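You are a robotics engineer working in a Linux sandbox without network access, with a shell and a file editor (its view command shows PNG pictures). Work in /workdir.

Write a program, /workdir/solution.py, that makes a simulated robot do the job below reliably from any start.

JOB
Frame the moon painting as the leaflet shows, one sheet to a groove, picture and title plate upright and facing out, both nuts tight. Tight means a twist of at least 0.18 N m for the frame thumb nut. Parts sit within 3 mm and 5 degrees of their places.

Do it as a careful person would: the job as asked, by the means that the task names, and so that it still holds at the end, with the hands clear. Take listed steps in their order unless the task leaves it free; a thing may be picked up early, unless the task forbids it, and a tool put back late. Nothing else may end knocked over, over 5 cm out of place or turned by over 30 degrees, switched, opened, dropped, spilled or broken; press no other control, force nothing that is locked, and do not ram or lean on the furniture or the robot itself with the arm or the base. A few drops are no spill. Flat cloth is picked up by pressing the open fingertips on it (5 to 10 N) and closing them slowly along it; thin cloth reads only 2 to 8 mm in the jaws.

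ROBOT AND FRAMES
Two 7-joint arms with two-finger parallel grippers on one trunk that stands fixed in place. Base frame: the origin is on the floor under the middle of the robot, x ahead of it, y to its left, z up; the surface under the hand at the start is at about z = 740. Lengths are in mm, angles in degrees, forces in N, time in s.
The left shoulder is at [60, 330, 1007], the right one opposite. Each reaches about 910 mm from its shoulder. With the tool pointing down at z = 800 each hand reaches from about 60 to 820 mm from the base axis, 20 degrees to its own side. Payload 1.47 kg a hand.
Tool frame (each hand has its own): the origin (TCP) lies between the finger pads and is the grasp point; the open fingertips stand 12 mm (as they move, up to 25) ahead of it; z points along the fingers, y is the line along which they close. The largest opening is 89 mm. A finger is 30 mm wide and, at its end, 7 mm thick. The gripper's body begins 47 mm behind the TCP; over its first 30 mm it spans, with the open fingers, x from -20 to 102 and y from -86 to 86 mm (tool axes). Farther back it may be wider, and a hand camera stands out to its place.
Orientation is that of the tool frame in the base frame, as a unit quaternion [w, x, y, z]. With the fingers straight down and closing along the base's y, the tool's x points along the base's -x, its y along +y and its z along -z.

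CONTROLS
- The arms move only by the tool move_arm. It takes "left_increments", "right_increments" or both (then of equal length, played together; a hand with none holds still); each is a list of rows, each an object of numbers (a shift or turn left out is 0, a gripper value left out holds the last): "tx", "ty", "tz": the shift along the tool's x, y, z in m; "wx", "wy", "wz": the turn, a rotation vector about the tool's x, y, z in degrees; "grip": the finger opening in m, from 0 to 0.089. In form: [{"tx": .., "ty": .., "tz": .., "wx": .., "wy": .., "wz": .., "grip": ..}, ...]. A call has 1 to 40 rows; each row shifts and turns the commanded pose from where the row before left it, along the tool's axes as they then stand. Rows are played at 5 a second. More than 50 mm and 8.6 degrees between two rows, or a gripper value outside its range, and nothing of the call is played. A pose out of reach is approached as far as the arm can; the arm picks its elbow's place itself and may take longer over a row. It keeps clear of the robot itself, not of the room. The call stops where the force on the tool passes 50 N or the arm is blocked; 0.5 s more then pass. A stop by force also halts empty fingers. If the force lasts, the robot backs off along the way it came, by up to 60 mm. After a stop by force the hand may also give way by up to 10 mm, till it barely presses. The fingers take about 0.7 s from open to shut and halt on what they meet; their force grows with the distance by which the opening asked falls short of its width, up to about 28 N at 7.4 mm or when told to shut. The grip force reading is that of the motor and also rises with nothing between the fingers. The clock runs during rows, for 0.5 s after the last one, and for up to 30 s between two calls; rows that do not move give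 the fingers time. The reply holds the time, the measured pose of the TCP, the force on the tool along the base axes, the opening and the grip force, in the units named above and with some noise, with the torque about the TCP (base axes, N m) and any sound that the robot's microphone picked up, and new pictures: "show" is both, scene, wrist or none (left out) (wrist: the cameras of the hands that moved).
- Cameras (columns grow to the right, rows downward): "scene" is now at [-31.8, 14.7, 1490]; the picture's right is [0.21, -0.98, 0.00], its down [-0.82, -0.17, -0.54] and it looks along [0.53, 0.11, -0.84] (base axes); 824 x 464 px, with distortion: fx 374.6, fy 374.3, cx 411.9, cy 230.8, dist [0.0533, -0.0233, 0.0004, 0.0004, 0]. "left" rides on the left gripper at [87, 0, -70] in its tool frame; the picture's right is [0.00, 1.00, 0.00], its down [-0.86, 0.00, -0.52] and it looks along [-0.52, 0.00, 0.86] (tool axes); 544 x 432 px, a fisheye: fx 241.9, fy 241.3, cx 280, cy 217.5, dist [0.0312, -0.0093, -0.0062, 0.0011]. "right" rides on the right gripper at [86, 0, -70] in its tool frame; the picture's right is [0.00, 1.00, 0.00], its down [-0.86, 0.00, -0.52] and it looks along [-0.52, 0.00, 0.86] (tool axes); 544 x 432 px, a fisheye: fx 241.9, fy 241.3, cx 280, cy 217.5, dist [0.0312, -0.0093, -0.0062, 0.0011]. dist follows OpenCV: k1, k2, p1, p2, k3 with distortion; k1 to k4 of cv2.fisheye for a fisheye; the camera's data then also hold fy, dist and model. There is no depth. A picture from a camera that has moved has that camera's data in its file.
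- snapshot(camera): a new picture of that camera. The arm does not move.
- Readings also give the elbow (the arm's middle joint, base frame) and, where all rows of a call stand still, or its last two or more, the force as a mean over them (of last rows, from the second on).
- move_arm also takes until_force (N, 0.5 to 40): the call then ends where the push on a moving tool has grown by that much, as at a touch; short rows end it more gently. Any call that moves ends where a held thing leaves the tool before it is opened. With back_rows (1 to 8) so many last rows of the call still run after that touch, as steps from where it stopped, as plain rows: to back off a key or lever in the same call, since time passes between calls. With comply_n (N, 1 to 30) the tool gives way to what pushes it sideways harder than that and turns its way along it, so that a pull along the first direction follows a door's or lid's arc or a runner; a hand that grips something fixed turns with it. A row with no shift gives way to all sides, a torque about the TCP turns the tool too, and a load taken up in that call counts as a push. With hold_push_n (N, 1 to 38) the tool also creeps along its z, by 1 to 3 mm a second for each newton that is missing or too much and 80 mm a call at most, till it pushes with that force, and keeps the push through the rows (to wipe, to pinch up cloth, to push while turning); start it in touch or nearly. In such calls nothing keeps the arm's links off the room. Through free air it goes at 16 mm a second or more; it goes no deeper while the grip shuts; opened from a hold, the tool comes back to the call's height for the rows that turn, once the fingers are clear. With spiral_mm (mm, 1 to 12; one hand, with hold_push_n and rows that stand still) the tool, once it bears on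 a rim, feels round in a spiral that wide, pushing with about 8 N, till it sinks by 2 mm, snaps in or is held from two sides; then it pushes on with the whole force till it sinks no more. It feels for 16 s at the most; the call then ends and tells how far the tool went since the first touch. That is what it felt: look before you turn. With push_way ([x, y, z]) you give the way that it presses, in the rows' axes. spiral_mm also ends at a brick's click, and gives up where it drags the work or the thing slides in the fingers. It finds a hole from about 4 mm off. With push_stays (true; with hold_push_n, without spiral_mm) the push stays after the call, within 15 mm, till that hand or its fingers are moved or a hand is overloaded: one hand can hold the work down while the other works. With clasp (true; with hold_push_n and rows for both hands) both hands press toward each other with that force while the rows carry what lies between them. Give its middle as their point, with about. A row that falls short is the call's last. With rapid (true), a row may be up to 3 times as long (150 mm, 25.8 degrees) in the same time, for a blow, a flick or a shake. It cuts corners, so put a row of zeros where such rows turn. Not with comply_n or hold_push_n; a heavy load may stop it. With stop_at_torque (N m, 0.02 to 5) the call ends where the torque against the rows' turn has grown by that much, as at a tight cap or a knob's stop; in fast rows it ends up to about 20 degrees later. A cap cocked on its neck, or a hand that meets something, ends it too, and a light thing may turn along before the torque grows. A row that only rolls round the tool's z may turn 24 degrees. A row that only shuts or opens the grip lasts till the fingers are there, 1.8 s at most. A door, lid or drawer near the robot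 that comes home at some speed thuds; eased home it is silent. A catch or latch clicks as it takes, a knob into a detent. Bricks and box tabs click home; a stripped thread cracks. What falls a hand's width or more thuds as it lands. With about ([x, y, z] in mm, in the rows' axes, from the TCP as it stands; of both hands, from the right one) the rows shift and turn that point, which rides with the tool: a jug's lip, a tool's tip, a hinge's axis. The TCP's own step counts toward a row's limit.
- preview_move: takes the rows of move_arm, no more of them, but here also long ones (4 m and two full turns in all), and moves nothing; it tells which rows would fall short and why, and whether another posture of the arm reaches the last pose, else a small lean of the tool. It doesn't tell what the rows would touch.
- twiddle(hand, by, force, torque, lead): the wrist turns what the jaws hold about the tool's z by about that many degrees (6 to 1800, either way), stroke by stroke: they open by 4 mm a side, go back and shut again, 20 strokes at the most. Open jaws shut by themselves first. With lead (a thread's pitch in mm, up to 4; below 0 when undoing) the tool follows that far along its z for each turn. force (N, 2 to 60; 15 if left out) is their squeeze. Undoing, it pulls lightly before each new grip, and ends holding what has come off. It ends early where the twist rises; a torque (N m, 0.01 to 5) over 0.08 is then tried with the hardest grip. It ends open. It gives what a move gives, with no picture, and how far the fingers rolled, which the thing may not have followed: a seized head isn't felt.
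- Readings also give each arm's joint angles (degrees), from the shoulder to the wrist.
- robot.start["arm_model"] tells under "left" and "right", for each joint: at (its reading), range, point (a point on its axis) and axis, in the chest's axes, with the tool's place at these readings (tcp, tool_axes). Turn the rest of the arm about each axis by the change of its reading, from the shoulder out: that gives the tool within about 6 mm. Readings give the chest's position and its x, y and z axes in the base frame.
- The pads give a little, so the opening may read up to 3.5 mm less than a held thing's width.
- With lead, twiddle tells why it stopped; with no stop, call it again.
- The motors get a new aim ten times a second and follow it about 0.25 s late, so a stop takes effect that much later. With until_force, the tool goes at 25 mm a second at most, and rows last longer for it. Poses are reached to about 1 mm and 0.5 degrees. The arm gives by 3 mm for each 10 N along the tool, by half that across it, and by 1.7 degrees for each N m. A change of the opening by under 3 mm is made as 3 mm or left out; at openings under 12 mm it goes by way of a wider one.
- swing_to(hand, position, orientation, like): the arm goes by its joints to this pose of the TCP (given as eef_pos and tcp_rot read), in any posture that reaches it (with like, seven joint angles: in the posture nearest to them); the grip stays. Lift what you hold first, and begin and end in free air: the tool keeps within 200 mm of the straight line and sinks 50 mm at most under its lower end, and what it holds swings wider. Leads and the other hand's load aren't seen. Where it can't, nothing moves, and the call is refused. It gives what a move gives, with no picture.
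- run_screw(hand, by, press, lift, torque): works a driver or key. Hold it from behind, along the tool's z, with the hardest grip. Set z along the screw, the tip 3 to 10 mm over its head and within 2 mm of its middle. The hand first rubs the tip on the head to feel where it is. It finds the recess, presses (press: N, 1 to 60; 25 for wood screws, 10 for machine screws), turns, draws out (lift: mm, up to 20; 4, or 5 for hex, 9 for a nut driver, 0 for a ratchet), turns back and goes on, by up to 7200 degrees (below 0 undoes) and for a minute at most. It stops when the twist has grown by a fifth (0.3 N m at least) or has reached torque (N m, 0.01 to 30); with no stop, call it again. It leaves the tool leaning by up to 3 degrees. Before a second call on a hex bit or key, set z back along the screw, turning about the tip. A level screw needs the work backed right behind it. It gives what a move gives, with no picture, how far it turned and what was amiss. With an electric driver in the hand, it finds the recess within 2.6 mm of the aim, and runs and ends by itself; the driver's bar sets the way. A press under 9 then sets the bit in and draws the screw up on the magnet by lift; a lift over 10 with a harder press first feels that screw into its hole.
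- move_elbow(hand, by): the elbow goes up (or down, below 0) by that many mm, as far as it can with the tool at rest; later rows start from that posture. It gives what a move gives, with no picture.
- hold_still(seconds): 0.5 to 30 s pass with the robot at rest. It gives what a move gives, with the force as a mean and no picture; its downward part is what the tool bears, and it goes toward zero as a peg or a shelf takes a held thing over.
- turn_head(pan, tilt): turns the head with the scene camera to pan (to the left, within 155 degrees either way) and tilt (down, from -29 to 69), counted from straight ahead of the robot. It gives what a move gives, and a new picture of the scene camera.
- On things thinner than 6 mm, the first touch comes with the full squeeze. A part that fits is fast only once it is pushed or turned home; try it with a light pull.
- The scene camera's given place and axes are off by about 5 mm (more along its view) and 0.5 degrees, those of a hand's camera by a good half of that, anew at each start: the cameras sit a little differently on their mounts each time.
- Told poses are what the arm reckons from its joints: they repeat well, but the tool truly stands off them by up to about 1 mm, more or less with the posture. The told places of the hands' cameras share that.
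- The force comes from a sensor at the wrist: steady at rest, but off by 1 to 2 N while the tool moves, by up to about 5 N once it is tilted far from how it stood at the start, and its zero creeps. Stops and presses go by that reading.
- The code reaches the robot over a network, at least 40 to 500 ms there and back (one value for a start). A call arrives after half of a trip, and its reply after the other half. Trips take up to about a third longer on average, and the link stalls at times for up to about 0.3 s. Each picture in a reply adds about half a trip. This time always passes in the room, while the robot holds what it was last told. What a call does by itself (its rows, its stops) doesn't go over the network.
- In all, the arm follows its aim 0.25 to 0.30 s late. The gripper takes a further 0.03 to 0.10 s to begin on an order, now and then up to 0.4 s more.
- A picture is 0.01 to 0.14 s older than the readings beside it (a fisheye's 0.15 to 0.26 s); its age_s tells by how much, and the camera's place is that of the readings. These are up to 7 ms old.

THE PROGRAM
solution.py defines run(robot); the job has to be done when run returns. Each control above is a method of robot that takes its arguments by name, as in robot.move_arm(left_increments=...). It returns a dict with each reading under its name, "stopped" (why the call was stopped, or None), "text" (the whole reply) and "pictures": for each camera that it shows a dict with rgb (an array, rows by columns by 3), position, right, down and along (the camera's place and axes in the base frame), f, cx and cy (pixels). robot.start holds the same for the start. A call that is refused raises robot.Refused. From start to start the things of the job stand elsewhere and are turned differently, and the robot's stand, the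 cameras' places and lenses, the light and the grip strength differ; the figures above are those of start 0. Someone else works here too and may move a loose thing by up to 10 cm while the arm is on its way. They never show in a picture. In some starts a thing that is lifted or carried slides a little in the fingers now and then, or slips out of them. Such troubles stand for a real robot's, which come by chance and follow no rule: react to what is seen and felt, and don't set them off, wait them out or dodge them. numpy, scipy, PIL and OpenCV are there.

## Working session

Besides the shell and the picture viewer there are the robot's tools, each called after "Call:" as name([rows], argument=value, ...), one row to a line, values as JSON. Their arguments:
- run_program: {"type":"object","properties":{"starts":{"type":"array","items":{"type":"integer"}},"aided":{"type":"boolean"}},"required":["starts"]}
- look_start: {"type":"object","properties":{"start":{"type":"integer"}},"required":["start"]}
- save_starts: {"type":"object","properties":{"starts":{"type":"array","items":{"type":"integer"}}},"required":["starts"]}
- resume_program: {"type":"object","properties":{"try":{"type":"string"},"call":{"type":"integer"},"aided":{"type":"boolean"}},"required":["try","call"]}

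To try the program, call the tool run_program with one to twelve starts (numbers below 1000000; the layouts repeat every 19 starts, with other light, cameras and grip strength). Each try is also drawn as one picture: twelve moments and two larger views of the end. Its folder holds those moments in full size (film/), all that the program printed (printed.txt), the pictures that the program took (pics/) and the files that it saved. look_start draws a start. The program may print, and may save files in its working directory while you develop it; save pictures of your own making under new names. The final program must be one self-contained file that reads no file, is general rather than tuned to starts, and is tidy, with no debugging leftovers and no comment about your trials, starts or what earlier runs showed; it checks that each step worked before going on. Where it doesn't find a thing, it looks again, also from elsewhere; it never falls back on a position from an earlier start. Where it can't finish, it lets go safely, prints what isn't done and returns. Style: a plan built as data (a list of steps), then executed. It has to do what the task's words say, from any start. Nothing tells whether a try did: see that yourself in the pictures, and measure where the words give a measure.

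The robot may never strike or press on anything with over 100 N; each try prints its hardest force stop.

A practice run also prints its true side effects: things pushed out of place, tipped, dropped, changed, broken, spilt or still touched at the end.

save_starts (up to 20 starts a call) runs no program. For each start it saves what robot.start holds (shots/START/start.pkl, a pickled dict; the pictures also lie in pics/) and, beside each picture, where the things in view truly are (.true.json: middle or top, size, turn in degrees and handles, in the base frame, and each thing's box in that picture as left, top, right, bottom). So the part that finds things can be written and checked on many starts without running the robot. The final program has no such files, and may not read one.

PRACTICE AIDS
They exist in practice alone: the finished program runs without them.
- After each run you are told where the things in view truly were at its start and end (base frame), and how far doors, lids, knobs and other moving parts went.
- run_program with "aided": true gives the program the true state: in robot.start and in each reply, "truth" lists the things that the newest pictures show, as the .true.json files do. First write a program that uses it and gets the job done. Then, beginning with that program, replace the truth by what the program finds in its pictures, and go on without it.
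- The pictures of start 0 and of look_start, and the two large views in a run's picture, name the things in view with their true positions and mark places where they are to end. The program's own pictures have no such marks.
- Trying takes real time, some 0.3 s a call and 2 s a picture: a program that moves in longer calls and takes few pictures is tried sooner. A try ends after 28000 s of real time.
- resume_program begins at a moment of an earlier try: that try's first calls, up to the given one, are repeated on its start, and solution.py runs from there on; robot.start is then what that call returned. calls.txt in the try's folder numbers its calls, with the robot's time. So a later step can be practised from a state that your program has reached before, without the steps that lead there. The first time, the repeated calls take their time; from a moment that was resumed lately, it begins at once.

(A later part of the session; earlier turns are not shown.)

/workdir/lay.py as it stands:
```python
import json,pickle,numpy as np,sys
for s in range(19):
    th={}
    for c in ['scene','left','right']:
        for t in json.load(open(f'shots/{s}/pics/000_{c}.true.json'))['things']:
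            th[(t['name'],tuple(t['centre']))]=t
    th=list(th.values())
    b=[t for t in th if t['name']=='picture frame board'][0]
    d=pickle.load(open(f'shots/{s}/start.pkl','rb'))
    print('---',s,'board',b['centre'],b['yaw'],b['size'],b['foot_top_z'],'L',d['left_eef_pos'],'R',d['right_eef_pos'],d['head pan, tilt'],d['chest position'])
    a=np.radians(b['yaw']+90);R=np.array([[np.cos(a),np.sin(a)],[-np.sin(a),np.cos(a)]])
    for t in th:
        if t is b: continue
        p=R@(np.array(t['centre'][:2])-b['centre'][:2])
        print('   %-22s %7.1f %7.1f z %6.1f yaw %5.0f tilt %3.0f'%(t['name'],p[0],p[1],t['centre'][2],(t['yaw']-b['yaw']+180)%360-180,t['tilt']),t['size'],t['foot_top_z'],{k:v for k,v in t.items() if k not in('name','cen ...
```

```bash
cd /workdir && cat dev/x_log.py dev/lg.sh dev/build.sh dev/dv.py && cat dev/x_steps.py && ls runs | tail -12 && python3 lay.py
```

```text
import pickle, sys, time, traceback
np.set_printoptions(precision=1,suppress=True,linewidth=200)
LOG=open('log.txt','w');ALL=open('all.txt','w');PICS=[];REC=[];CALLS=[0];W=[];T0=time.time()
def log(*a): print('[%d]'%CALLS[0],*a,file=LOG,flush=True)
_print=print
def say(*a): _print(*a); _print('[%d] SAY'%CALLS[0],*a,file=LOG,flush=True)
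def print(*a,**k):
    if k: _print(*a,**k)
    else: say(*a)
_call=Hand.call
def call(self,control,**k):
    try: return _call(self,control,**k)
    finally:
        CALLS[0]+=1;r=self.reply;rows=k.get(self.name+'_increments',[])
        _print(CALLS[0],self.name[0],sys._getframe(2).f_code.co_name,sys._getframe(3).f_code.co_name,len(rows),np.round(self.pose[:3,3],1).tolist(),np.round(turn_vector(self.pose@DOWN),2).tolist(),self.reading('joint angles').round().tolist(),file=ALL,flush=True)
        if r.get('stopped') or r.get('sound') or control!='move_arm' or 'until_force' in k or 'hold_push_n' in k or 'stop_at_torque' in k or np.linalg.norm(self.reading('contact_force'))>5 or self.reading('elbow')[2]<1000 or any('grip' in q for q in rows):
            log('  t%.0f'%r['t'],self.name[0],control[:4],len(rows),' '.join('%s=%s'%(q[:6],k[q]) for q in k if 'increments' not in q and q not in('hand','push_way','position','orientation')),'p',self.pose[:3,3],'F',self.reading('contact_force'),'T',self.reading('wrist_torque').round(2).tolist(),'op',self.opening,'elb %.0f'%self.reading('elbow')[2],(r.get('stopped') or '').replace('the force on the tool changed by as much as was asked','TOUCH').replace(' (left hand)','').replace(' (right hand)','').split('; the commanded')[0][:150],r.get('sound') or '')
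Hand.call=call
_look=Hand.look
def look(self):
    v=_look(self);v.n=len(PICS);v.truth=self.reply.get('truth') or [];v.hand=self.name
    PICS.append(dict(hand=self.name,picture=v.picture,opening=v.opening,truth=v.truth,told=self.mount.told,error=self.mount.error.copy(),why=sys._getframe(1).f_code.co_name,t=self.reply['t']));return v
Hand.look=look
SHAPES={'SIDE':SIDE,'RAIL':RAIL,'NUT':NUT,'SHEET':SHEET,'PLATE':PLATE,'FOOT':FOOT}
_locate=locate
def locate(edges,T,views,blockers,spread,reaches=(8,5,3,2,2),pivot=None):
    R,fit=_locate(edges,T,views,blockers,spread,reaches,pivot);who=sys._getframe(1).f_code.co_name
    if who=='foot_in': who='foot/'+sys._getframe(2).f_code.co_name
    if who!='pin_down' and views:
        name=next((n for n,s in SHAPES.items() if s.edges is edges),'FOOT' if edges is FRAME_EDGES else 'other');d=inverse(T)@R;e=''
        C=R@shift(z=77) if name=='FOOT' else R
        ts=[t for t in getattr(views[0],'truth',[]) if np.linalg.norm(C[:3,3]-t['centre'])<25 and 'board' not in t['name'][8:] or t['name']=='backing board' and np.linalg.norm(C[:3,3]-t['centre'])<25]
        if ts:
            t=min(ts,key=lambda t:np.linalg.norm(C[:3,3]-t['centre']));e='err %s tilt %.1f/%d'%(C[:3,3]-t['centre'],min(tilt(R),180-tilt(R)),t['tilt'])
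        if who=='sight_held': HELD.append((R,fit.support,fit.count,e))
        else: log(who,name,'v',[v.n for v in views if hasattr(v,'n')][:3],'sup %.2f n %d'%(fit.support,fit.count),'d %.1f/%.1f'%(distance(R,T),angle(R,T)),e)
        REC.append(dict(who=who,name=name,rows=edges.rows if name=='other' else None,T=T,R=R,views=[getattr(v,'n',-1) for v in views],blockers=[(b.low,b.high,b.T) for b in blockers],spread=spread,reaches=reaches,pivot=pivot,support=fit.support))
    return R,fit
HELD=[]
_sh=Worker.sight_held
def sight_held(self,views,*a):
    HELD.clear();old=self.held
    try: return _sh(self,views,*a)
    finally:
        R=views[0].tool@self.held;h=min(HELD,key=lambda h:distance(h[0],R)+angle(h[0],R));d=self.held@inverse(old)
        log('held v',[v.n for v in views],'sup %.2f n %d x%d'%(h[1],h[2],len(HELD)),'d',(self.held-old)[:3,3],turn_vector(d),h[3])
Worker.sight_held=sight_held
_take=Worker.take
def take(self,m):
    log('TAKE',m.part.name,m.hand.name,'pitch',m.grasp.pitch,'w',m.grasp.width,'cost %.1f'%m.grasp.cost,'at',(inverse(self.scene.board)@m.part.pose)[:3,3],'tilt %.0f'%tilt(m.part.pose),'to',(inverse(self.scene.board)@m.goal)[:3,3],'cpu %.0f'%time.process_time());return _take(self,m)
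Worker.take=take
_fl=Scene.find_loose
def find_loose(self,views):
    r=_fl(self,views);log('FOUND',[(p.name,(inverse(self.board)@p.pose)[:3,3].round().tolist(),round(float(tilt(p.pose))),bool(p.sure)) for p in self.parts if p.seat is None and p.shape not in(SHEET,PLATE)],'missing',r);return r
Scene.find_loose=find_loose
_init=Worker.__init__
def init(self,robot): _init(self,robot);W.append(self)
Worker.__init__=init
_run=run
def run(robot):
    try: _run(robot)
    except Exception: _print(traceback.format_exc()[-700:]);log(traceback.format_exc())
    sc=W[0].scene
    for p in PICS:
        p['picture']=dict(p['picture']);p['picture']['rgb']=cv2.imencode('.png',np.ascontiguousarray(p['picture']['rgb']))[1]
    pickle.dump(dict(pics=PICS,rec=REC,errors={h.name:h.mount.error for h in W[0].hands},board=sc and sc.board,foot=sc and sc.foot,leaflet=sc and sc.leaflet),open('rec.pkl','wb'))
    log('END real %.0f cpu %.0f pics %d'%(time.time()-T0,time.process_time(),len(PICS)))
#!/bin/bash
# lg.sh run [from [to]]: short log
awk -v a=${2:-28} -v b=${3:-9999} '{n=substr($1,2)+0; if(n>=a&&n<=b||$1!~/^\[/)print}' /workdir/runs/$1/log.txt | grep -v "move 2  p" | sed -E 's/ +/ /g; s/\[ /[/g; s/ \]/]/g; s/-0\.([] ])/0\1/g; s/ elb [0-9]+//; s/stopped in row/row/' | cut -c1-${W:-150}
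#!/bin/bash
# build.sh [extra files]: concatenate the sources into solution.py
cd /workdir; cat src/*.py "$@" > solution.py; python3 -m py_compile solution.py && wc -l solution.py
import sys,glob,json,pickle,os
src=''.join(open(f).read() for f in sorted(glob.glob('/workdir/src/*.py')))
exec(compile(src,'src','exec'))
np.set_printoptions(precision=2,suppress=True,linewidth=170)
def loadpic(png):
    d=json.load(open(png.replace('.png','.json')));d['rgb']=cv2.imread(png)[:,:,::-1].copy();return d
def qpose(r,h):
    q=r[h+'_tcp_rot'];return pose(Rotation.from_quat([q[1],q[2],q[3],q[0]]).as_matrix(),r[h+'_eef_pos'])
def tile(ims,cols):
    H=max(i.shape[0] for i in ims);W=max(i.shape[1] for i in ims)
    rows=(len(ims)+cols-1)//cols
    M=np.zeros((rows*H,cols*W,3),np.uint8)
    for k,i in enumerate(ims):
        if i.ndim==2: i=np.dstack([i]*3)
        M[k//cols*H:k//cols*H+i.shape[0],k%cols*W:k%cols*W+i.shape[1]]=i
    return M
def draw(view,terms=(),x=None,sc=2,crop=None,pts=None):
    im=cv2.resize(view.rgb[:,:,::-1],None,fx=sc,fy=sc,interpolation=cv2.INTER_CUBIC)
    for t in terms:
        if t.view is not view: continue
        px=view.pixels(place(t.where(x),t.points));m=t.misses(x)
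        for p,mm,s in zip(px,m,t.strength):
            c=(0,255,0) if abs(mm)<0.9 and s>0.3 else (0,0,255)
            cv2.circle(im,tuple(int(round(a)) for a in (p+0.5)*sc-0.5),1 if sc>1.5 else 0,c,-1)
    if pts is not None:
        for p in view.project(pts): cv2.circle(im,tuple(int(round(a)) for a in (p+0.5)*sc-0.5),1 if sc>1.5 else 0,(255,0,255),-1)
    if crop: im=im[int(crop[1]*sc):int(crop[3]*sc),int(crop[0]*sc):int(crop[2]*sc)]
    return im
def ortho(view,T,ur,vr,sc=10,gr=5,gamma=0.7):
    U,V=np.meshgrid(np.arange(ur[0],ur[1],1/sc),np.arange(vr[0],vr[1],1/sc))
    m=view.project(place(T,np.stack([U,V,0*U],-1))).astype(np.float32)
    im=cv2.remap(view.rgb,m[...,0],m[...,1],cv2.INTER_CUBIC)[:,:,::-1].copy()
    im=(255*(im/255.)**gamma).astype(np.uint8)
    if gr:
        for a in np.arange(np.ceil(ur[0]/gr)*gr,ur[1],gr):
            for b in np.arange(np.ceil(vr[0]/gr)*gr,vr[1],gr):
                cv2.circle(im,(int(round((a-ur[0])*sc)),int(round((b-vr[0])*sc))),1,(0,255,0),-1)
            cv2.putText(im,'%d'%a,(int((a-ur[0])*sc)-6,10),0,0.35,(0,255,255),1)
        for b in np.arange(np.ceil(vr[0]/gr)*gr,vr[1],gr): cv2.putText(im,'%d'%b,(0,int((b-vr[0])*sc)+4),0,0.35,(0,255,255),1)
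    return im
def load_survey(d):
    S=pickle.load(open(d+'/survey.pkl','rb'))
    Ms={}
    for h,T in S['mounts'].items():
        m=Mount.__new__(Mount);m.told=T;m.error=np.eye(4);Ms[h]=m
    V=[View(p,Ms.get(h),o) for h,p,o in S['views']]
    return V,Ms,S['truth']
def tpose(t,dy=90): return level(*t['centre'],t['yaw']+dy)
def named(tr,n): return [t for t in tr if t['name']==n]
def P4(a): return level(a[0],a[1],a[2],a[3])
def edge_offsets(terms,x,minn=20,tol=1.8):
    import collections
    acc=collections.defaultdict(list)
    for t in terms:
        m=t.misses(x);T=t.where(x);base=t.view.pixels(place(T,t.points))
        D=np.stack([((t.view.pixels(place(T,t.points+0.1*e))-base)*t.normals).sum(1)/0.1 for e in np.eye(3)],1)
        for p,mm,dd,s in zip(t.points,m,D,t.strength):
            ax=np.abs(dd).argmin() if np.abs(dd).min()<0.02 else None
            i=np.abs(t.edges.rows[:,:3]-p).sum(1).argmin(); ax=np.abs(t.edges.rows[i,3:6]).argmax()
            if s>.5 and abs(mm)<tol: acc[(getattr(t,'tag',''),'xyz'[ax],tuple(float(round(v,2)) for v in np.delete(p,ax)))].append(np.r_[np.delete(dd,ax),-mm])
    for k in sorted(acc):
        a=np.array(acc[k])
        if len(a)<minn: continue
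        w=np.ones(len(a))
        for it in range(5):
            N=a[:,:2].T@(a[:,:2]*w[:,None])+0.3*np.eye(2);s=np.linalg.solve(N,a[:,:2].T@(w*a[:,2]));r=a[:,:2]@s-a[:,2];w=1/(1+(r/0.5)**2)
        print(k,len(a),'->',np.array(k[2])+s,'+-',0.4*np.sqrt(np.diag(np.linalg.inv(N))),'rms %.2f'%np.median(np.abs(r)))
def layout(s):
    th={}
    for c in ['scene','left','right']:
        for t in json.load(open(f'/workdir/shots/{s%19}/pics/000_{c}.true.json'))['things']: th[(t['name'],tuple(t['centre']))]=t
    return list(th.values())
_ls=load_survey
def load_survey(d):
    V,Ms,_=_ls(d);return V,Ms,layout(int(d.split('start')[1]))
SURVEYS={int(d.split('start')[1]):d for d in sorted(glob.glob('/workdir/runs/02[12]_start*'))}
def calibrated(s,redo=False):
    d=SURVEYS[s];V,Ms,tr=load_survey(d);W=[v for v in V if v.mount]
    if redo or not os.path.exists(d+'/cal.pkl'):
        B0=find_board(W);B,F,sup=calibrate(W,B0)
        pickle.dump((B,F,sup,{k:m.error for k,m in Ms.items()},B0),open(d+'/cal.pkl','wb'))
    B,F,sup,E,B0=pickle.load(open(d+'/cal.pkl','rb'))
    for k in E: Ms[k].error=E[k]
    return dict(V=W,Ms=Ms,tr=tr,B=B,F=F,sup=sup,B0=B0,scene=V[0])
def xyz(T): return np.r_[T[:3,3],heading(T[:3,0])]
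def why(w,part,T,opening,heights):
    poses=[backed_off(T,h) for h in heights];boxes=gripper_boxes(opening);obs=w.scene.obstacles(part)+w.scene.grounds()
    g=np.array([[clearance(poses,[b],[o]).min() for o in obs] for b in boxes]);i,j=np.unravel_index(g.argmin(),g.shape)
    return 'gap %.1f box %d vs %s at %s'%(g.min(),i,(2*obs[j].half).round(),(inverse(w.scene.board)@obs[j].middle)[:3,3].round())
def load_rec(d):
    d=glob.glob('/workdir/runs/'+d+'*')[0] if not os.path.isdir(d) else d
    R=pickle.load(open(d+'/rec.pkl','rb'));Ms={};V=[]
    for n,p in enumerate(R['pics']):
        if p['hand'] not in Ms:
            m=Mount.__new__(Mount);m.told=p['told'];m.error=R['errors'][p['hand']];Ms[p['hand']]=m
        pic=dict(p['picture']);pic['rgb']=cv2.imdecode(pic['rgb'],1)
        v=View(pic,Ms[p['hand']],p['opening']);v.n=n;v.truth=p['truth'];v.why=p['why'];v.t=p['t'];v.hand=p['hand'];V.append(v)
    R['V']=V;return R


np.set_printoptions(precision=1,suppress=True,linewidth=200)
def run(robot):
    L=open('log.txt','w')
    h=Hand(robot,'right')
    T=pointing_down(527,51,1030,-91,-15)
    h.travel(T,[Box((-2000,-2000,0),(2000,2000,900))])
    A=[T]
    def rep(tag):
        print(tag,(h.pose-A[0])[:3,3],turn_vector(h.pose@inverse(A[0])).round(2).tolist(),file=L)
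    def go(poses,tag,**k):
        h.play(rows_through(A[0],poses),**k);A[0]=poses[-1];rep(tag)
    def rot(T,v): return shift(*T[:3,3])@nudge(np.r_[0,0,0,v])@pose(T[:3,:3])
    rep('arrive')
    for i in range(8): go([rot(A[0],(0.15,0,0))],'rx')
    for i in range(8): go([raised(rot(A[0],(-0.15,0,0)),-z) for z in (2,4,6)],'rx+down')
    go([raised(A[0],48)],'up')
    for i in range(6): go([raised(rot(A[0],(0,0.15,0)),-z) for z in (3,6,9)],'ry+down')
    go([raised(A[0],48)],'up')
    for v in ((2,0,0),(0,2,0),(0,0,3),(-2,0,0),(0,0,-3),(0,0,6)):
        B=rot(A[0],(0.2,-0.2,0));go([raised(rot(B,v),8),raised(B,4),B],'wiggle %s'%(v,))
    go([raised(A[0],-z) for z in range(3,31,3)],'slow',until_force=4)
    go([raised(A[0],-z) for z in range(3,31,3)],'slow',until_force=4)
    for i in range(4):
        go([raised(A[0],40),raised(rot(A[0],(0.3,0,0)),20),rot(A[0],(0.3,0,0))],'big')
022_start30
022_start33
022_start34
022_start35
023_start3
024_start3
024_start9
025_start9
026_start3
026_start9
027_start9
028_start9
--- 0 board [392.0, 88.0, 757.0] -89.0 [800.0, 320.0, 34.0] [740.0, 774.0] L [442.5, 136.8, 1007.5] R [377.9, -267.3, 1086.6] [11.8, 57.1] [0.1, 0.1, 1007.0]
   frame foot                30.0     0.5 z  829.0 yaw     0 tilt   0 [220.0, 90.0, 154.0] [752.0, 905.0] 
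   grooved frame side       202.3   -39.5 z  791.0 yaw   179 tilt  49 [25.0, 36.0, 112.0] [740.0, 841.0] 
   grooved frame side       201.9  -178.6 z  789.0 yaw    90 tilt  45 [25.0, 36.0, 112.0] [740.0, 837.0] 
   backing board             58.1   290.0 z  808.0 yaw     0 tilt   3 [148.0, 2.0, 105.0] [756.0, 861.0] 
   moon painting            -44.1  -289.3 z  808.0 yaw     0 tilt   3 [148.0, 2.0, 105.0] [756.0, 861.0] 
   window mount             -41.9   290.8 z  808.0 yaw     0 tilt   3 [148.0, 2.0, 105.0] [756.0, 861.0] 
   acrylic pane              60.9  -290.1 z  808.0 yaw     0 tilt   3 [148.0, 2.0, 105.0] [756.0, 861.0] 
   frame top rail          -109.1    -7.1 z  759.0 yaw  -179 tilt   0 [196.0, 40.0, 14.0] [752.0, 766.0] 
   title plate             -116.3  -189.0 z  767.0 yaw     0 tilt   0 [60.0, 2.0, 22.0] [756.0, 778.0] 
   frame thumb nut          -71.7   133.3 z  759.0 yaw  -166 tilt   0 [26.0, 26.0, 14.0] [752.0, 766.0] 
   frame thumb nut           91.7  -190.6 z  759.0 yaw   108 tilt   0 [26.0, 26.0, 14.0] [752.0, 766.0] 
   picture frame leaflet    318.5    28.4 z  873.0 yaw    -4 tilt   0 [420.0, 193.0, 265.0] [740.0, 1005.0] 
--- 1 board [540.0, 111.0, 757.0] -92.0 [800.0, 320.0, 34.0] [740.0, 774.0] L [434.8, 158.8, 1007.0] R [419.3, -196.2, 1064.2] [10.3, 50.9] [-0.1, -0.1, 1007.1]
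   frame foot                30.0     0.0 z  829.0 yaw     0 tilt   0 [220.0, 90.0, 154.0] [752.0, 905.0] 
   grooved frame side      -145.1    58.0 z  808.0 yaw  -156 tilt   0 [25.0, 36.0, 112.0] [752.0, 864.0] 
   grooved frame side      -139.0   -30.9 z  808.0 yaw    97 tilt   0 [25.0, 36.0, 112.0] [752.0, 864.0] 
   backing board             54.9   290.1 z  808.0 yaw     0 tilt   3 [148.0, 2.0, 105.0] [756.0, 861.0] 
   moon painting            -40.9  -290.6 z  808.0 yaw     0 tilt   3 [148.0, 2.0, 105.0] [756.0, 861.0] 
   window mount             -45.1   289.6 z  808.0 yaw     0 tilt   3 [148.0, 2.0, 105.0] [756.0, 861.0] 
   acrylic pane              65.1  -288.9 z  808.0 yaw     0 tilt   3 [148.0, 2.0, 105.0] [756.0, 861.0] 
   frame top rail           -85.0    -1.0 z  759.0 yaw     0 tilt   0 [196.0, 40.0, 14.0] [752.0, 766.0] 
< truncated lines 234-315 >
...5.0] 
   grooved frame side      -142.0   200.0 z  808.0 yaw    37 tilt   0 [25.0, 36.0, 112.0] [752.0, 864.0] 
   grooved frame side       216.0   -68.0 z  762.0 yaw   -26 tilt  84 [25.0, 36.0, 112.0] [740.0, 784.0] 
   backing board             56.0   290.0 z  808.0 yaw     0 tilt   3 [148.0, 2.0, 105.0] [756.0, 861.0] 
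   moon painting            -42.0  -290.0 z  808.0 yaw     0 tilt   3 [148.0, 2.0, 105.0] [756.0, 861.0] 
   window mount             -44.0   290.0 z  808.0 yaw     0 tilt   3 [148.0, 2.0, 105.0] [756.0, 861.0] 
   acrylic pane              63.0  -290.0 z  808.0 yaw     0 tilt   3 [148.0, 2.0, 105.0] [756.0, 861.0] 
   frame top rail           -83.0     8.0 z  759.0 yaw   -19 tilt   0 [196.0, 40.0, 14.0] [752.0, 766.0] 
   title plate             -115.0  -191.0 z  767.0 yaw     0 tilt   0 [60.0, 2.0, 22.0] [756.0, 778.0] 
   frame thumb nut          -40.0   156.0 z  759.0 yaw   -22 tilt   0 [26.0, 26.0, 14.0] [752.0, 766.0] 
   frame thumb nut          147.0    97.0 z  759.0 yaw  -127 tilt   0 [26.0, 26.0, 14.0] [752.0, 766.0] 
   picture frame leaflet    352.0    12.0 z  873.0 yaw    10 tilt   0 [420.0, 193.0, 265.0] [740.0, 1005.0] 
--- 9 board [490.0, 137.0, 757.0] -93.0 [800.0, 320.0, 34.0] [740.0, 774.0] L [420.3, 194.0, 1029.9] R [575.8, -295.0, 1006.5] [10.1, 54.7] [0.1, -0.0, 1007.0]
   frame foot                30.1    -0.4 z  829.0 yaw     0 tilt   0 [220.0, 90.0, 154.0] [752.0, 905.0] 
   grooved frame side      -105.2   210.8 z  808.0 yaw   126 tilt   0 [25.0, 36.0, 112.0] [752.0, 864.0] 
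   grooved frame side       130.3  -116.3 z  808.0 yaw    54 tilt   0 [25.0, 36.0, 112.0] [752.0, 864.0] 
   backing board             54.9   290.3 z  808.0 yaw     0 tilt   3 [148.0, 2.0, 105.0] [756.0, 861.0] 
   moon painting            -40.9  -290.5 z  808.0 yaw     0 tilt   3 [148.0, 2.0, 105.0] [756.0, 861.0] 
   window mount             -45.2   289.0 z  808.0 yaw     0 tilt   3 [148.0, 2.0, 105.0] [756.0, 861.0] 
   acrylic pane              65.3  -290.0 z  808.0 yaw     0 tilt   3 [148.0, 2.0, 105.0] [756.0, 861.0] 
   frame top rail           -85.0    -1.5 z  759.0 yaw     0 tilt   0 [196.0, 40.0, 14.0] [752.0, 766.0] 
   title plate             -113.1  -191.2 z  767.0 yaw     0 tilt   0 [60.0, 2.0, 22.0] [756.0, 778.0] 
   frame thumb nut          -26.9   150.8 z  759.0 yaw  -179 tilt   0 [26.0, 26.0, 14.0] [752.0, 766.0] 
   frame thumb nut         -156.5  -167.4 z  759.0 yaw  -139 tilt   0 [26.0, 26.0, 14.0] [752.0, 766.0] 
--- 10 board [483.0, 131.0, 757.0] -91.0 [800.0, 320.0, 34.0] [740.0, 774.0] L [356.0, 163.3, 1091.6] R [422.7, -188.6, 1006.5] [13.0, 53.5] [-0.3, -0.0, 1007.0]
   frame foot                30.0    -0.5 z  829.0 yaw     0 tilt   0 [220.0, 90.0, 154.0] [752.0, 905.0] 
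   grooved frame side       119.1   112.1 z  808.0 yaw   122 tilt   0 [25.0, 36.0, 112.0] [752.0, 864.0] 
   grooved frame side      -105.1  -109.9 z  808.0 yaw  -141 tilt   0 [25.0, 36.0, 112.0] [752.0, 864.0] 
   backing board             56.9   290.0 z  808.0 yaw     0 tilt   3 [148.0, 2.0, 105.0] [756.0, 861.0] 
   moon painting            -42.9  -289.8 z  808.0 yaw     0 tilt   3 [148.0, 2.0, 105.0] [756.0, 861.0] 
   window mount             -43.1   290.3 z  808.0 yaw     0 tilt   3 [148.0, 2.0, 105.0] [756.0, 861.0] 
   acrylic pane              63.1  -289.9 z  808.0 yaw     0 tilt   3 [148.0, 2.0, 105.0] [756.0, 861.0] 
   frame top rail           -91.6    35.4 z  759.0 yaw   158 tilt   0 [196.0, 40.0, 14.0] [752.0, 766.0] 
   title plate             -114.7  -190.0 z  767.0 yaw     0 tilt   0 [60.0, 2.0, 22.0] [756.0, 778.0] 
   frame thumb nut           24.6   139.5 z  759.0 yaw    74 tilt   0 [26.0, 26.0, 14.0] [752.0, 766.0] 
   frame thumb nut           25.7  -155.6 z  759.0 yaw   -15 tilt   0 [26.0, 26.0, 14.0] [752.0, 766.0] 
--- 11 board [496.0, 263.0, 757.0] -89.0 [800.0, 320.0, 34.0] [740.0, 774.0] L [398.6, 355.7, 1059.0] R [455.1, -84.0, 1049.0] [19.0, 52.2] [0.2, 0.0, 1007.0]
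   frame foot                30.0     0.5 z  829.0 yaw     0 tilt   0 [220.0, 90.0, 154.0] [752.0, 905.0] 
   grooved frame side        51.2  -158.9 z  808.0 yaw   -45 tilt   0 [25.0, 36.0, 112.0] [752.0, 864.0] 
   grooved frame side      -150.5   -29.4 z  808.0 yaw   -13 tilt   0 [25.0, 36.0, 112.0] [752.0, 864.0] 
   backing board             58.1   290.0 z  808.0 yaw     0 tilt   3 [148.0, 2.0, 105.0] [756.0, 861.0] 
   moon painting            -44.1  -289.3 z  808.0 yaw     0 tilt   3 [148.0, 2.0, 105.0] [756.0, 861.0] 
   window mount             -41.9   290.8 z  808.0 yaw     0 tilt   3 [148.0, 2.0, 105.0] [756.0, 861.0] 
   acrylic pane              60.9  -290.1 z  808.0 yaw     0 tilt   3 [148.0, 2.0, 105.0] [756.0, 861.0] 
   frame top rail           -85.0     0.5 z  759.0 yaw     0 tilt   0 [196.0, 40.0, 14.0] [752.0, 766.0] 
   title plate             -116.3  -189.0 z  767.0 yaw     0 tilt   0 [60.0, 2.0, 22.0] [756.0, 778.0] 
   frame thumb nut          -76.1   164.4 z  759.0 yaw  -109 tilt   0 [26.0, 26.0, 14.0] [752.0, 766.0] 
   frame thumb nut          130.6   -83.3 z  759.0 yaw   130 tilt   0 [26.0, 26.0, 14.0] [752.0, 766.0] 
--- 12 board [380.0, 254.0, 757.0] -91.0 [800.0, 320.0, 34.0] [740.0, 774.0] L [413.6, 337.3, 1022.9] R [458.2, -65.2, 1017.4] [26.6, 56.7] [0.0, -0.0, 1007.0]
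   frame foot                30.0    -0.5 z  829.0 yaw     0 tilt   0 [220.0, 90.0, 154.0] [752.0, 905.0] 
   grooved frame side      -144.2   123.5 z  808.0 yaw     0 tilt   0 [25.0, 36.0, 112.0] [752.0, 864.0] 
   grooved frame side       146.3    43.6 z  808.0 yaw   -16 tilt   0 [25.0, 36.0, 112.0] [752.0, 864.0] 
   backing board             57.9   290.1 z  808.0 yaw     0 tilt   3 [148.0, 2.0, 105.0] [756.0, 861.0] 
   moon painting            -42.9  -289.8 z  808.0 yaw     0 tilt   3 [148.0, 2.0, 105.0] [756.0, 861.0] 
   window mount             -42.1   290.3 z  808.0 yaw     0 tilt   3 [148.0, 2.0, 105.0] [756.0, 861.0] 
   acrylic pane              62.1  -290.0 z  808.0 yaw     0 tilt   3 [148.0, 2.0, 105.0] [756.0, 861.0] 
   frame top rail           -85.0    -0.5 z  759.0 yaw     0 tilt   0 [196.0, 40.0, 14.0] [752.0, 766.0] 
   title plate             -114.7  -190.0 z  767.0 yaw     0 tilt   0 [60.0, 2.0, 22.0] [756.0, 778.0] 
   frame thumb nut            5.9   179.1 z  759.0 yaw   103 tilt   0 [26.0, 26.0, 14.0] [752.0, 766.0] 
   frame thumb nut          137.6   -33.6 z  759.0 yaw  -142 tilt   0 [26.0, 26.0, 14.0] [752.0, 766.0] 
   picture frame leaflet    328.8   -99.3 z  873.0 yaw    13 tilt   0 [420.0, 193.0, 265.0] [740.0, 1005.0] 
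--- 13 board [393.0, 168.0, 757.0] -91.0 [800.0, 320.0, 34.0] [740.0, 774.0] L [406.4, 220.9, 1061.6] R [445.5, -125.5, 1027.1] [17.5, 56.9] [0.1, -0.0, 1007.0]
   frame foot                30.0    -0.5 z  829.0 yaw     0 tilt   0 [220.0, 90.0, 154.0] [752.0, 905.0] 
   grooved frame side       144.4    34.5 z  808.0 yaw   -20 tilt   0 [25.0, 36.0, 112.0] [752.0, 864.0] 
   grooved frame side       108.9   -48.1 z  808.0 yaw    56 tilt   0 [25.0, 36.0, 112.0] [752.0, 864.0] 
   backing board             57.9   290.1 z  808.0 yaw     0 tilt   3 [148.0, 2.0, 105.0] [756.0, 861.0] 
   moon painting            -44.9  -289.8 z  808.0 yaw     0 tilt   3 [148.0, 2.0, 105.0] [756.0, 861.0] 
   window mount             -42.1   290.3 z  808.0 yaw     0 tilt   3 [148.0, 2.0, 105.0] [756.0, 861.0] 
   acrylic pane              61.1  -290.0 z  808.0 yaw     0 tilt   3 [148.0, 2.0, 105.0] [756.0, 861.0] 
   frame top rail           -85.0     0.5 z  759.0 yaw     0 tilt   0 [196.0, 40.0, 14.0] [752.0, 766.0] 
   title plate             -115.7  -189.0 z  767.0 yaw     0 tilt   0 [60.0, 2.0, 22.0] [756.0, 778.0] 
   frame thumb nut          -19.9   165.7 z  759.0 yaw     0 tilt   0 [26.0, 26.0, 14.0] [752.0, 766.0] 
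   frame thumb nut         -149.0    58.4 z  759.0 yaw  -128 tilt   0 [26.0, 26.0, 14.0] [752.0, 766.0] 
   picture frame leaflet    318.1    55.6 z  873.0 yaw    -2 tilt   0 [420.0, 193.0, 265.0] [740.0, 1005.0] 
--- 14 board [385.0, 104.0, 757.0] -90.0 [800.0, 320.0, 34.0] [740.0, 774.0] L [439.5, 144.7, 1014.2] R [425.8, -244.7, 1024.5] [7.1, 58.1] [-0.1, 0.2, 1007.0]
   frame foot                30.0     0.0 z  829.0 yaw     0 tilt   0 [220.0, 90.0, 154.0] [752.0, 905.0] 
   grooved frame side       113.0   281.0 z  808.0 yaw   -30 tilt   0 [25.0, 36.0, 112.0] [752.0, 864.0] 
   grooved frame side         8.0  -168.0 z  808.0 yaw   -23 tilt   0 [25.0, 36.0, 112.0] [752.0, 864.0] 
   backing board             58.0   290.0 z  808.0 yaw     0 tilt   3 [148.0, 2.0, 105.0] [756.0, 861.0] 
   moon painting            -43.0  -290.0 z  808.0 yaw     0 tilt   3 [148.0, 2.0, 105.0] [756.0, 861.0] 
   window mount             -42.0   290.0 z  808.0 yaw     0 tilt   3 [148.0, 2.0, 105.0] [756.0, 861.0] 
   acrylic pane              62.0  -290.0 z  808.0 yaw     0 tilt   3 [148.0, 2.0, 105.0] [756.0, 861.0] 
   frame top rail           -91.0   -40.0 z  759.0 yaw    -7 tilt   0 [196.0, 40.0, 14.0] [752.0, 766.0] 
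   title plate             -115.0  -190.0 z  767.0 yaw     0 tilt   0 [60.0, 2.0, 22.0] [756.0, 778.0] 
   frame thumb nut          -69.0    91.0 z  759.0 yaw  -136 tilt   0 [26.0, 26.0, 14.0] [752.0, 766.0] 
   frame thumb nut          146.0    -9.0 z  759.0 yaw   -28 tilt   0 [26.0, 26.0, 14.0] [752.0, 766.0] 
   picture frame leaflet    314.0    11.0 z  873.0 yaw    -6 tilt   0 [420.0, 193.0, 265.0] [740.0, 1005.0] 
--- 15 board [440.0, 100.0, 757.0] -88.0 [800.0, 320.0, 34.0] [740.0, 774.0] L [362.4, 148.5, 1088.1] R [397.0, -237.5, 1045.7] [8.8, 57.1] [0.0, 0.2, 1007.1]
   frame foot                30.0    -0.0 z  829.0 yaw     0 tilt   0 [220.0, 90.0, 154.0] [752.0, 905.0] 
   grooved frame side       -94.6   300.5 z  808.0 yaw   -76 tilt   0 [25.0, 36.0, 112.0] [752.0, 864.0] 
   grooved frame side      -150.1   -84.8 z  808.0 yaw  -172 tilt   0 [25.0, 36.0, 112.0] [752.0, 864.0] 
   backing board             57.2   290.2 z  808.0 yaw     0 tilt   3 [148.0, 2.0, 105.0] [756.0, 861.0] 
   moon painting            -43.2  -290.7 z  808.0 yaw     0 tilt   3 [148.0, 2.0, 105.0] [756.0, 861.0] 
   window mount             -42.9   289.7 z  808.0 yaw     0 tilt   3 [148.0, 2.0, 105.0] [756.0, 861.0] 
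   acrylic pane              62.9  -290.4 z  808.0 yaw     0 tilt   3 [148.0, 2.0, 105.0] [756.0, 861.0] 
   frame top rail           -88.9    33.1 z  759.0 yaw   179 tilt   0 [196.0, 40.0, 14.0] [752.0, 766.0] 
   title plate             -114.7  -190.1 z  767.0 yaw     0 tilt   0 [60.0, 2.0, 22.0] [756.0, 778.0] 
   frame thumb nut           18.5   156.5 z  759.0 yaw    97 tilt   0 [26.0, 26.0, 14.0] [752.0, 766.0] 
   frame thumb nut          -33.0  -141.9 z  759.0 yaw   151 tilt   0 [26.0, 26.0, 14.0] [752.0, 766.0] 
--- 16 board [485.0, 110.0, 757.0] -90.0 [800.0, 320.0, 34.0] [740.0, 774.0] L [431.2, 167.6, 1039.2] R [433.0, -163.9, 1048.1] [12.2, 53.2] [-0.0, -0.1, 1007.1]
   frame foot                30.0     0.0 z  829.0 yaw     0 tilt   0 [220.0, 90.0, 154.0] [752.0, 905.0] 
   grooved frame side       235.0  -182.0 z  758.0 yaw    -7 tilt  90 [25.0, 36.0, 112.0] [740.0, 776.0] 
   grooved frame side       149.0    97.0 z  808.0 yaw   -10 tilt   0 [25.0, 36.0, 112.0] [752.0, 864.0] 
   backing board             57.0   290.0 z  808.0 yaw     0 tilt   3 [148.0, 2.0, 105.0] [756.0, 861.0] 
   moon painting            -43.0  -290.0 z  808.0 yaw     0 tilt   3 [148.0, 2.0, 105.0] [756.0, 861.0] 
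   window mount             -43.0   290.0 z  808.0 yaw     0 tilt   3 [148.0, 2.0, 105.0] [756.0, 861.0] 
   acrylic pane              62.0  -290.0 z  808.0 yaw     0 tilt   3 [148.0, 2.0, 105.0] [756.0, 861.0] 
   frame top rail           -93.0   -47.0 z  759.0 yaw    22 tilt   0 [196.0, 40.0, 14.0] [752.0, 766.0] 
   title plate             -115.0  -190.0 z  767.0 yaw     0 tilt   0 [60.0, 2.0, 22.0] [756.0, 778.0] 
   frame thumb nut         -109.0   166.0 z  759.0 yaw   170 tilt   0 [26.0, 26.0, 14.0] [752.0, 766.0] 
   frame thumb nut         -172.0   105.0 z  750.0 yaw   106 tilt  26 [26.0, 26.0, 14.0] [736.0, 763.0] 
   picture frame leaflet    295.0   107.0 z  873.0 yaw     3 tilt   0 [420.0, 193.0, 265.0] [740.0, 1005.0] 
--- 17 board [440.0, 148.0, 757.0] -90.0 [800.0, 320.0, 34.0] [740.0, 774.0] L [414.6, 205.2, 1066.1] R [443.0, -131.8, 1011.6] [19.1, 54.4] [0.1, 0.1, 1007.0]
   frame foot                30.0     1.0 z  829.0 yaw     0 tilt   0 [220.0, 90.0, 154.0] [752.0, 905.0] 
   grooved frame side       140.0   256.0 z  808.0 yaw    31 tilt   0 [25.0, 36.0, 112.0] [752.0, 864.0] 
   grooved frame side       141.0    12.0 z  808.0 yaw   -53 tilt   0 [25.0, 36.0, 112.0] [752.0, 864.0] 
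   backing board             55.0   291.0 z  808.0 yaw     0 tilt   3 [148.0, 2.0, 105.0] [756.0, 861.0] 
   moon painting            -40.0  -290.0 z  808.0 yaw     0 tilt   3 [148.0, 2.0, 105.0] [756.0, 861.0] 
   window mount             -45.0   290.0 z  808.0 yaw     0 tilt   3 [148.0, 2.0, 105.0] [756.0, 861.0] 
   acrylic pane              65.0  -289.0 z  808.0 yaw     0 tilt   3 [148.0, 2.0, 105.0] [756.0, 861.0] 
   frame top rail           -88.0   -14.0 z  759.0 yaw  -166 tilt   0 [196.0, 40.0, 14.0] [752.0, 766.0] 
   title plate             -113.0  -191.0 z  767.0 yaw     0 tilt   0 [60.0, 2.0, 22.0] [756.0, 778.0] 
   frame thumb nut          -69.0   176.0 z  759.0 yaw   113 tilt   0 [26.0, 26.0, 14.0] [752.0, 766.0] 
   frame thumb nut          -58.0  -174.0 z  759.0 yaw  -126 tilt   0 [26.0, 26.0, 14.0] [752.0, 766.0] 
   picture frame leaflet    338.0     0.0 z  873.0 yaw    11 tilt   0 [420.0, 193.0, 265.0] [740.0, 1005.0] 
--- 18 board [483.0, 141.0, 757.0] -90.0 [800.0, 320.0, 34.0] [740.0, 774.0] L [427.1, 177.9, 1068.2] R [415.9, -201.7, 1045.4] [8.8, 53.4] [0.1, -0.2, 1006.9]
   frame foot                30.0     0.0 z  829.0 yaw     0 tilt   0 [220.0, 90.0, 154.0] [752.0, 905.0] 
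   grooved frame side      -151.0   255.0 z  808.0 yaw   121 tilt   0 [25.0, 36.0, 112.0] [752.0, 864.0] 
   grooved frame side       137.0   -47.0 z  808.0 yaw  -137 tilt   0 [25.0, 36.0, 112.0] [752.0, 864.0] 
   backing board             56.0   290.0 z  808.0 yaw     0 tilt   3 [148.0, 2.0, 105.0] [756.0, 861.0] 
   moon painting            -42.0  -290.0 z  808.0 yaw     0 tilt   3 [148.0, 2.0, 105.0] [756.0, 861.0] 
   window mount             -43.0   290.0 z  808.0 yaw     0 tilt   3 [148.0, 2.0, 105.0] [756.0, 861.0] 
   acrylic pane              63.0  -290.0 z  808.0 yaw     0 tilt   3 [148.0, 2.0, 105.0] [756.0, 861.0] 
   frame top rail          -109.0   -31.0 z  759.0 yaw   175 tilt   0 [196.0, 40.0, 14.0] [752.0, 766.0] 
   title plate             -114.0  -190.0 z  767.0 yaw     0 tilt   0 [60.0, 2.0, 22.0] [756.0, 778.0] 
   frame thumb nut          -92.0   172.0 z  759.0 yaw   117 tilt   0 [26.0, 26.0, 14.0] [752.0, 766.0] 
   frame thumb nut          133.0  -155.0 z  759.0 yaw  -149 tilt   0 [26.0, 26.0, 14.0] [752.0, 766.0] 
```

View /workdir/start0/pics/000_scene.png

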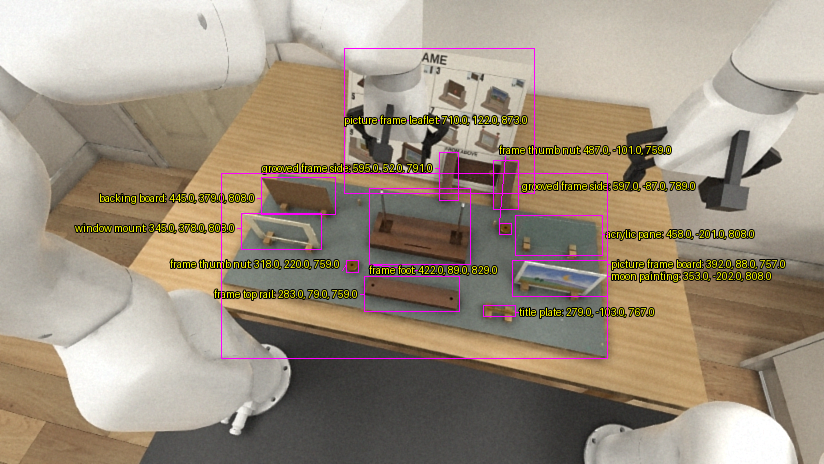

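```bash
cd /workdir && grep -rhoE "; the commanded[^\"]{0,200}" runs/*/calls.txt runs/*/printed.txt runs/*/log.txt 2>/dev/null | cut -c1-220 | sed -E 's/[0-9.]+/N/g' | sort | uniq -c | sort -rn | head; ls runs/026_start9; head -5 runs/026_start9/calls.txt | cut -c1-300; cat runs/028_start9/log.txt | cut -c1-110 | head -60
```

```text
     33 ; the commanded pose now li 
      7 ; the commanded pose now lies on the row's line, as far along as the tool got
      7 ; the commanded pose now l 
      5 ; the commanded pose is n 
      3 ; the commanded pose now lies on the row's line, as far along as the tool got F [-N, N, N] op N J [N, -N, -N, N, -N, N, -N] t N
      3 ; the commanded pose is now th 
      2 ; the commanded pose now lies on the row's line, as far along as the tool got F [-N, N, N] op N J [N, N, N, N, -N, N, -N] t N
      2 ; the commanded pose now lies on the row's line, as far along as the tool got F [-N, -N, N] op N J [N, N, -N, N, N, N, -N] t N
      1 ; the commanded pose now lies on the row's line, as far along as the tool got F [N, -N, N] op N J [N, N, -N, N, N, N, N] t N
      1 ; the commanded pose now lies on the row's line, as far along as the tool got F [-N, -N, N] op N J [N, N, -N, N, N, N, N] t N
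all.txt
calls.txt
film
film.png
log.txt
pics
printed.txt
rec.pkl
solution.py
1 0.2 s preview_move
2 5.4 s move_arm
3 5.5 s preview_move
4 10.8 s move_arm
5 11.9 s turn_head
arrive [-0.5  0.3 -0.6] [-0.14, 0.22, -0.03]
rx [ 0.1 -0.4 -0.1] [-0.27, 0.21, 0.05]
rx [ 0.1 -0.5 -0.2] [0.15, 0.29, -0.02]
rx [ 0.1 -0.3 -0.1] [-0.0, 0.29, -0.02]
rx [ 0.1 -0.3 -0.1] [-0.15, 0.29, -0.02]
rx [ 0.1 -0.5 -0.2] [-0.22, 0.21, -0.03]
rx [-0.1 -0.5 -0.1] [0.2, -0.2, -0.01]
rx [-0.1 -0.5 -0.2] [-0.12, -0.21, 0.07]
rx [-0.1 -0.5 -0.2] [-0.27, -0.21, 0.07]
rx+down [ 0.2 -0.7  0.1] [-0.11, -0.2, -0.01]
rx+down [ 0.2 -0.4  0.1] [0.04, -0.2, -0.01]
rx+down [ 0.1 -0.1  0.2] [0.19, -0.2, -0.01]
rx+down [ 0.2  0.2 -0.2] [-0.07, 0.21, -0.03]
rx+down [ 0.3  0.2 -0.3] [-0.0, 0.29, -0.02]
rx+down [ 0.9 -0.4  0.4] [0.23, 0.21, -0.03]
rx+down [ 0.1 -0.1  0.2] [-0.11, 0.21, 0.05]
rx+down [0. 0. 0.] [-0.12, 0.21, 0.05]
up [-0.3  0.   1.4] [0.03, 0.05, 0.03]
ry+down [0.1 0.1 0.2] [0.04, 0.06, 0.05]
ry+down [0.1 0.1 0.8] [0.04, -0.09, 0.05]
ry+down [-0.2 -0.4  0.9] [-0.12, 0.1, -0.07]
ry+down [-0.6 -0.1  0.7] [-0.12, -0.05, -0.07]
ry+down [ 0.2 -0.3  0. ] [-0.12, -0.2, -0.07]
ry+down [-0.7 -0.4  0.3] [-0.12, -0.35, -0.07]
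up [-0.8  0.2  0.8] [0.12, -0.11, -0.04]
wiggle (2, 0, 0) [-0.8 -0.3  0.5] [0.33, -0.14, -0.16]
wiggle (0, 2, 0) [-0.5 -0.2  0.4] [0.21, -0.0, -0.33]
wiggle (0, 0, 3) [-0.8 -0.6 -0.1] [0.01, 0.15, -0.01]
wiggle (-2, 0, 0) [-1.   0.   0.3] [0.05, -0.23, 0.08]
wiggle (0, 0, -3) [-0.6 -0.2  0.4] [-0.15, -0.01, -0.08]
wiggle (0, 0, 6) [-0.6 -0.3  0.3] [0.06, 0.28, -0.15]
slow [-0.1 -0.1 -0.2] [-0.02, 0.36, -0.14]
slow [-0.4  0.5  0. ] [-0.02, 0.36, -0.14]
big [-0.8  0.5 -0.2] [0.17, -0.0, 0.05]
big [0.  0.4 0.3] [-0.13, 0.02, -0.11]
big [-0.4  0.4  0.1] [-0.19, -0.06, -0.12]
big [-0.1  0.4  0.5] [0.17, 0.24, 0.01]
```

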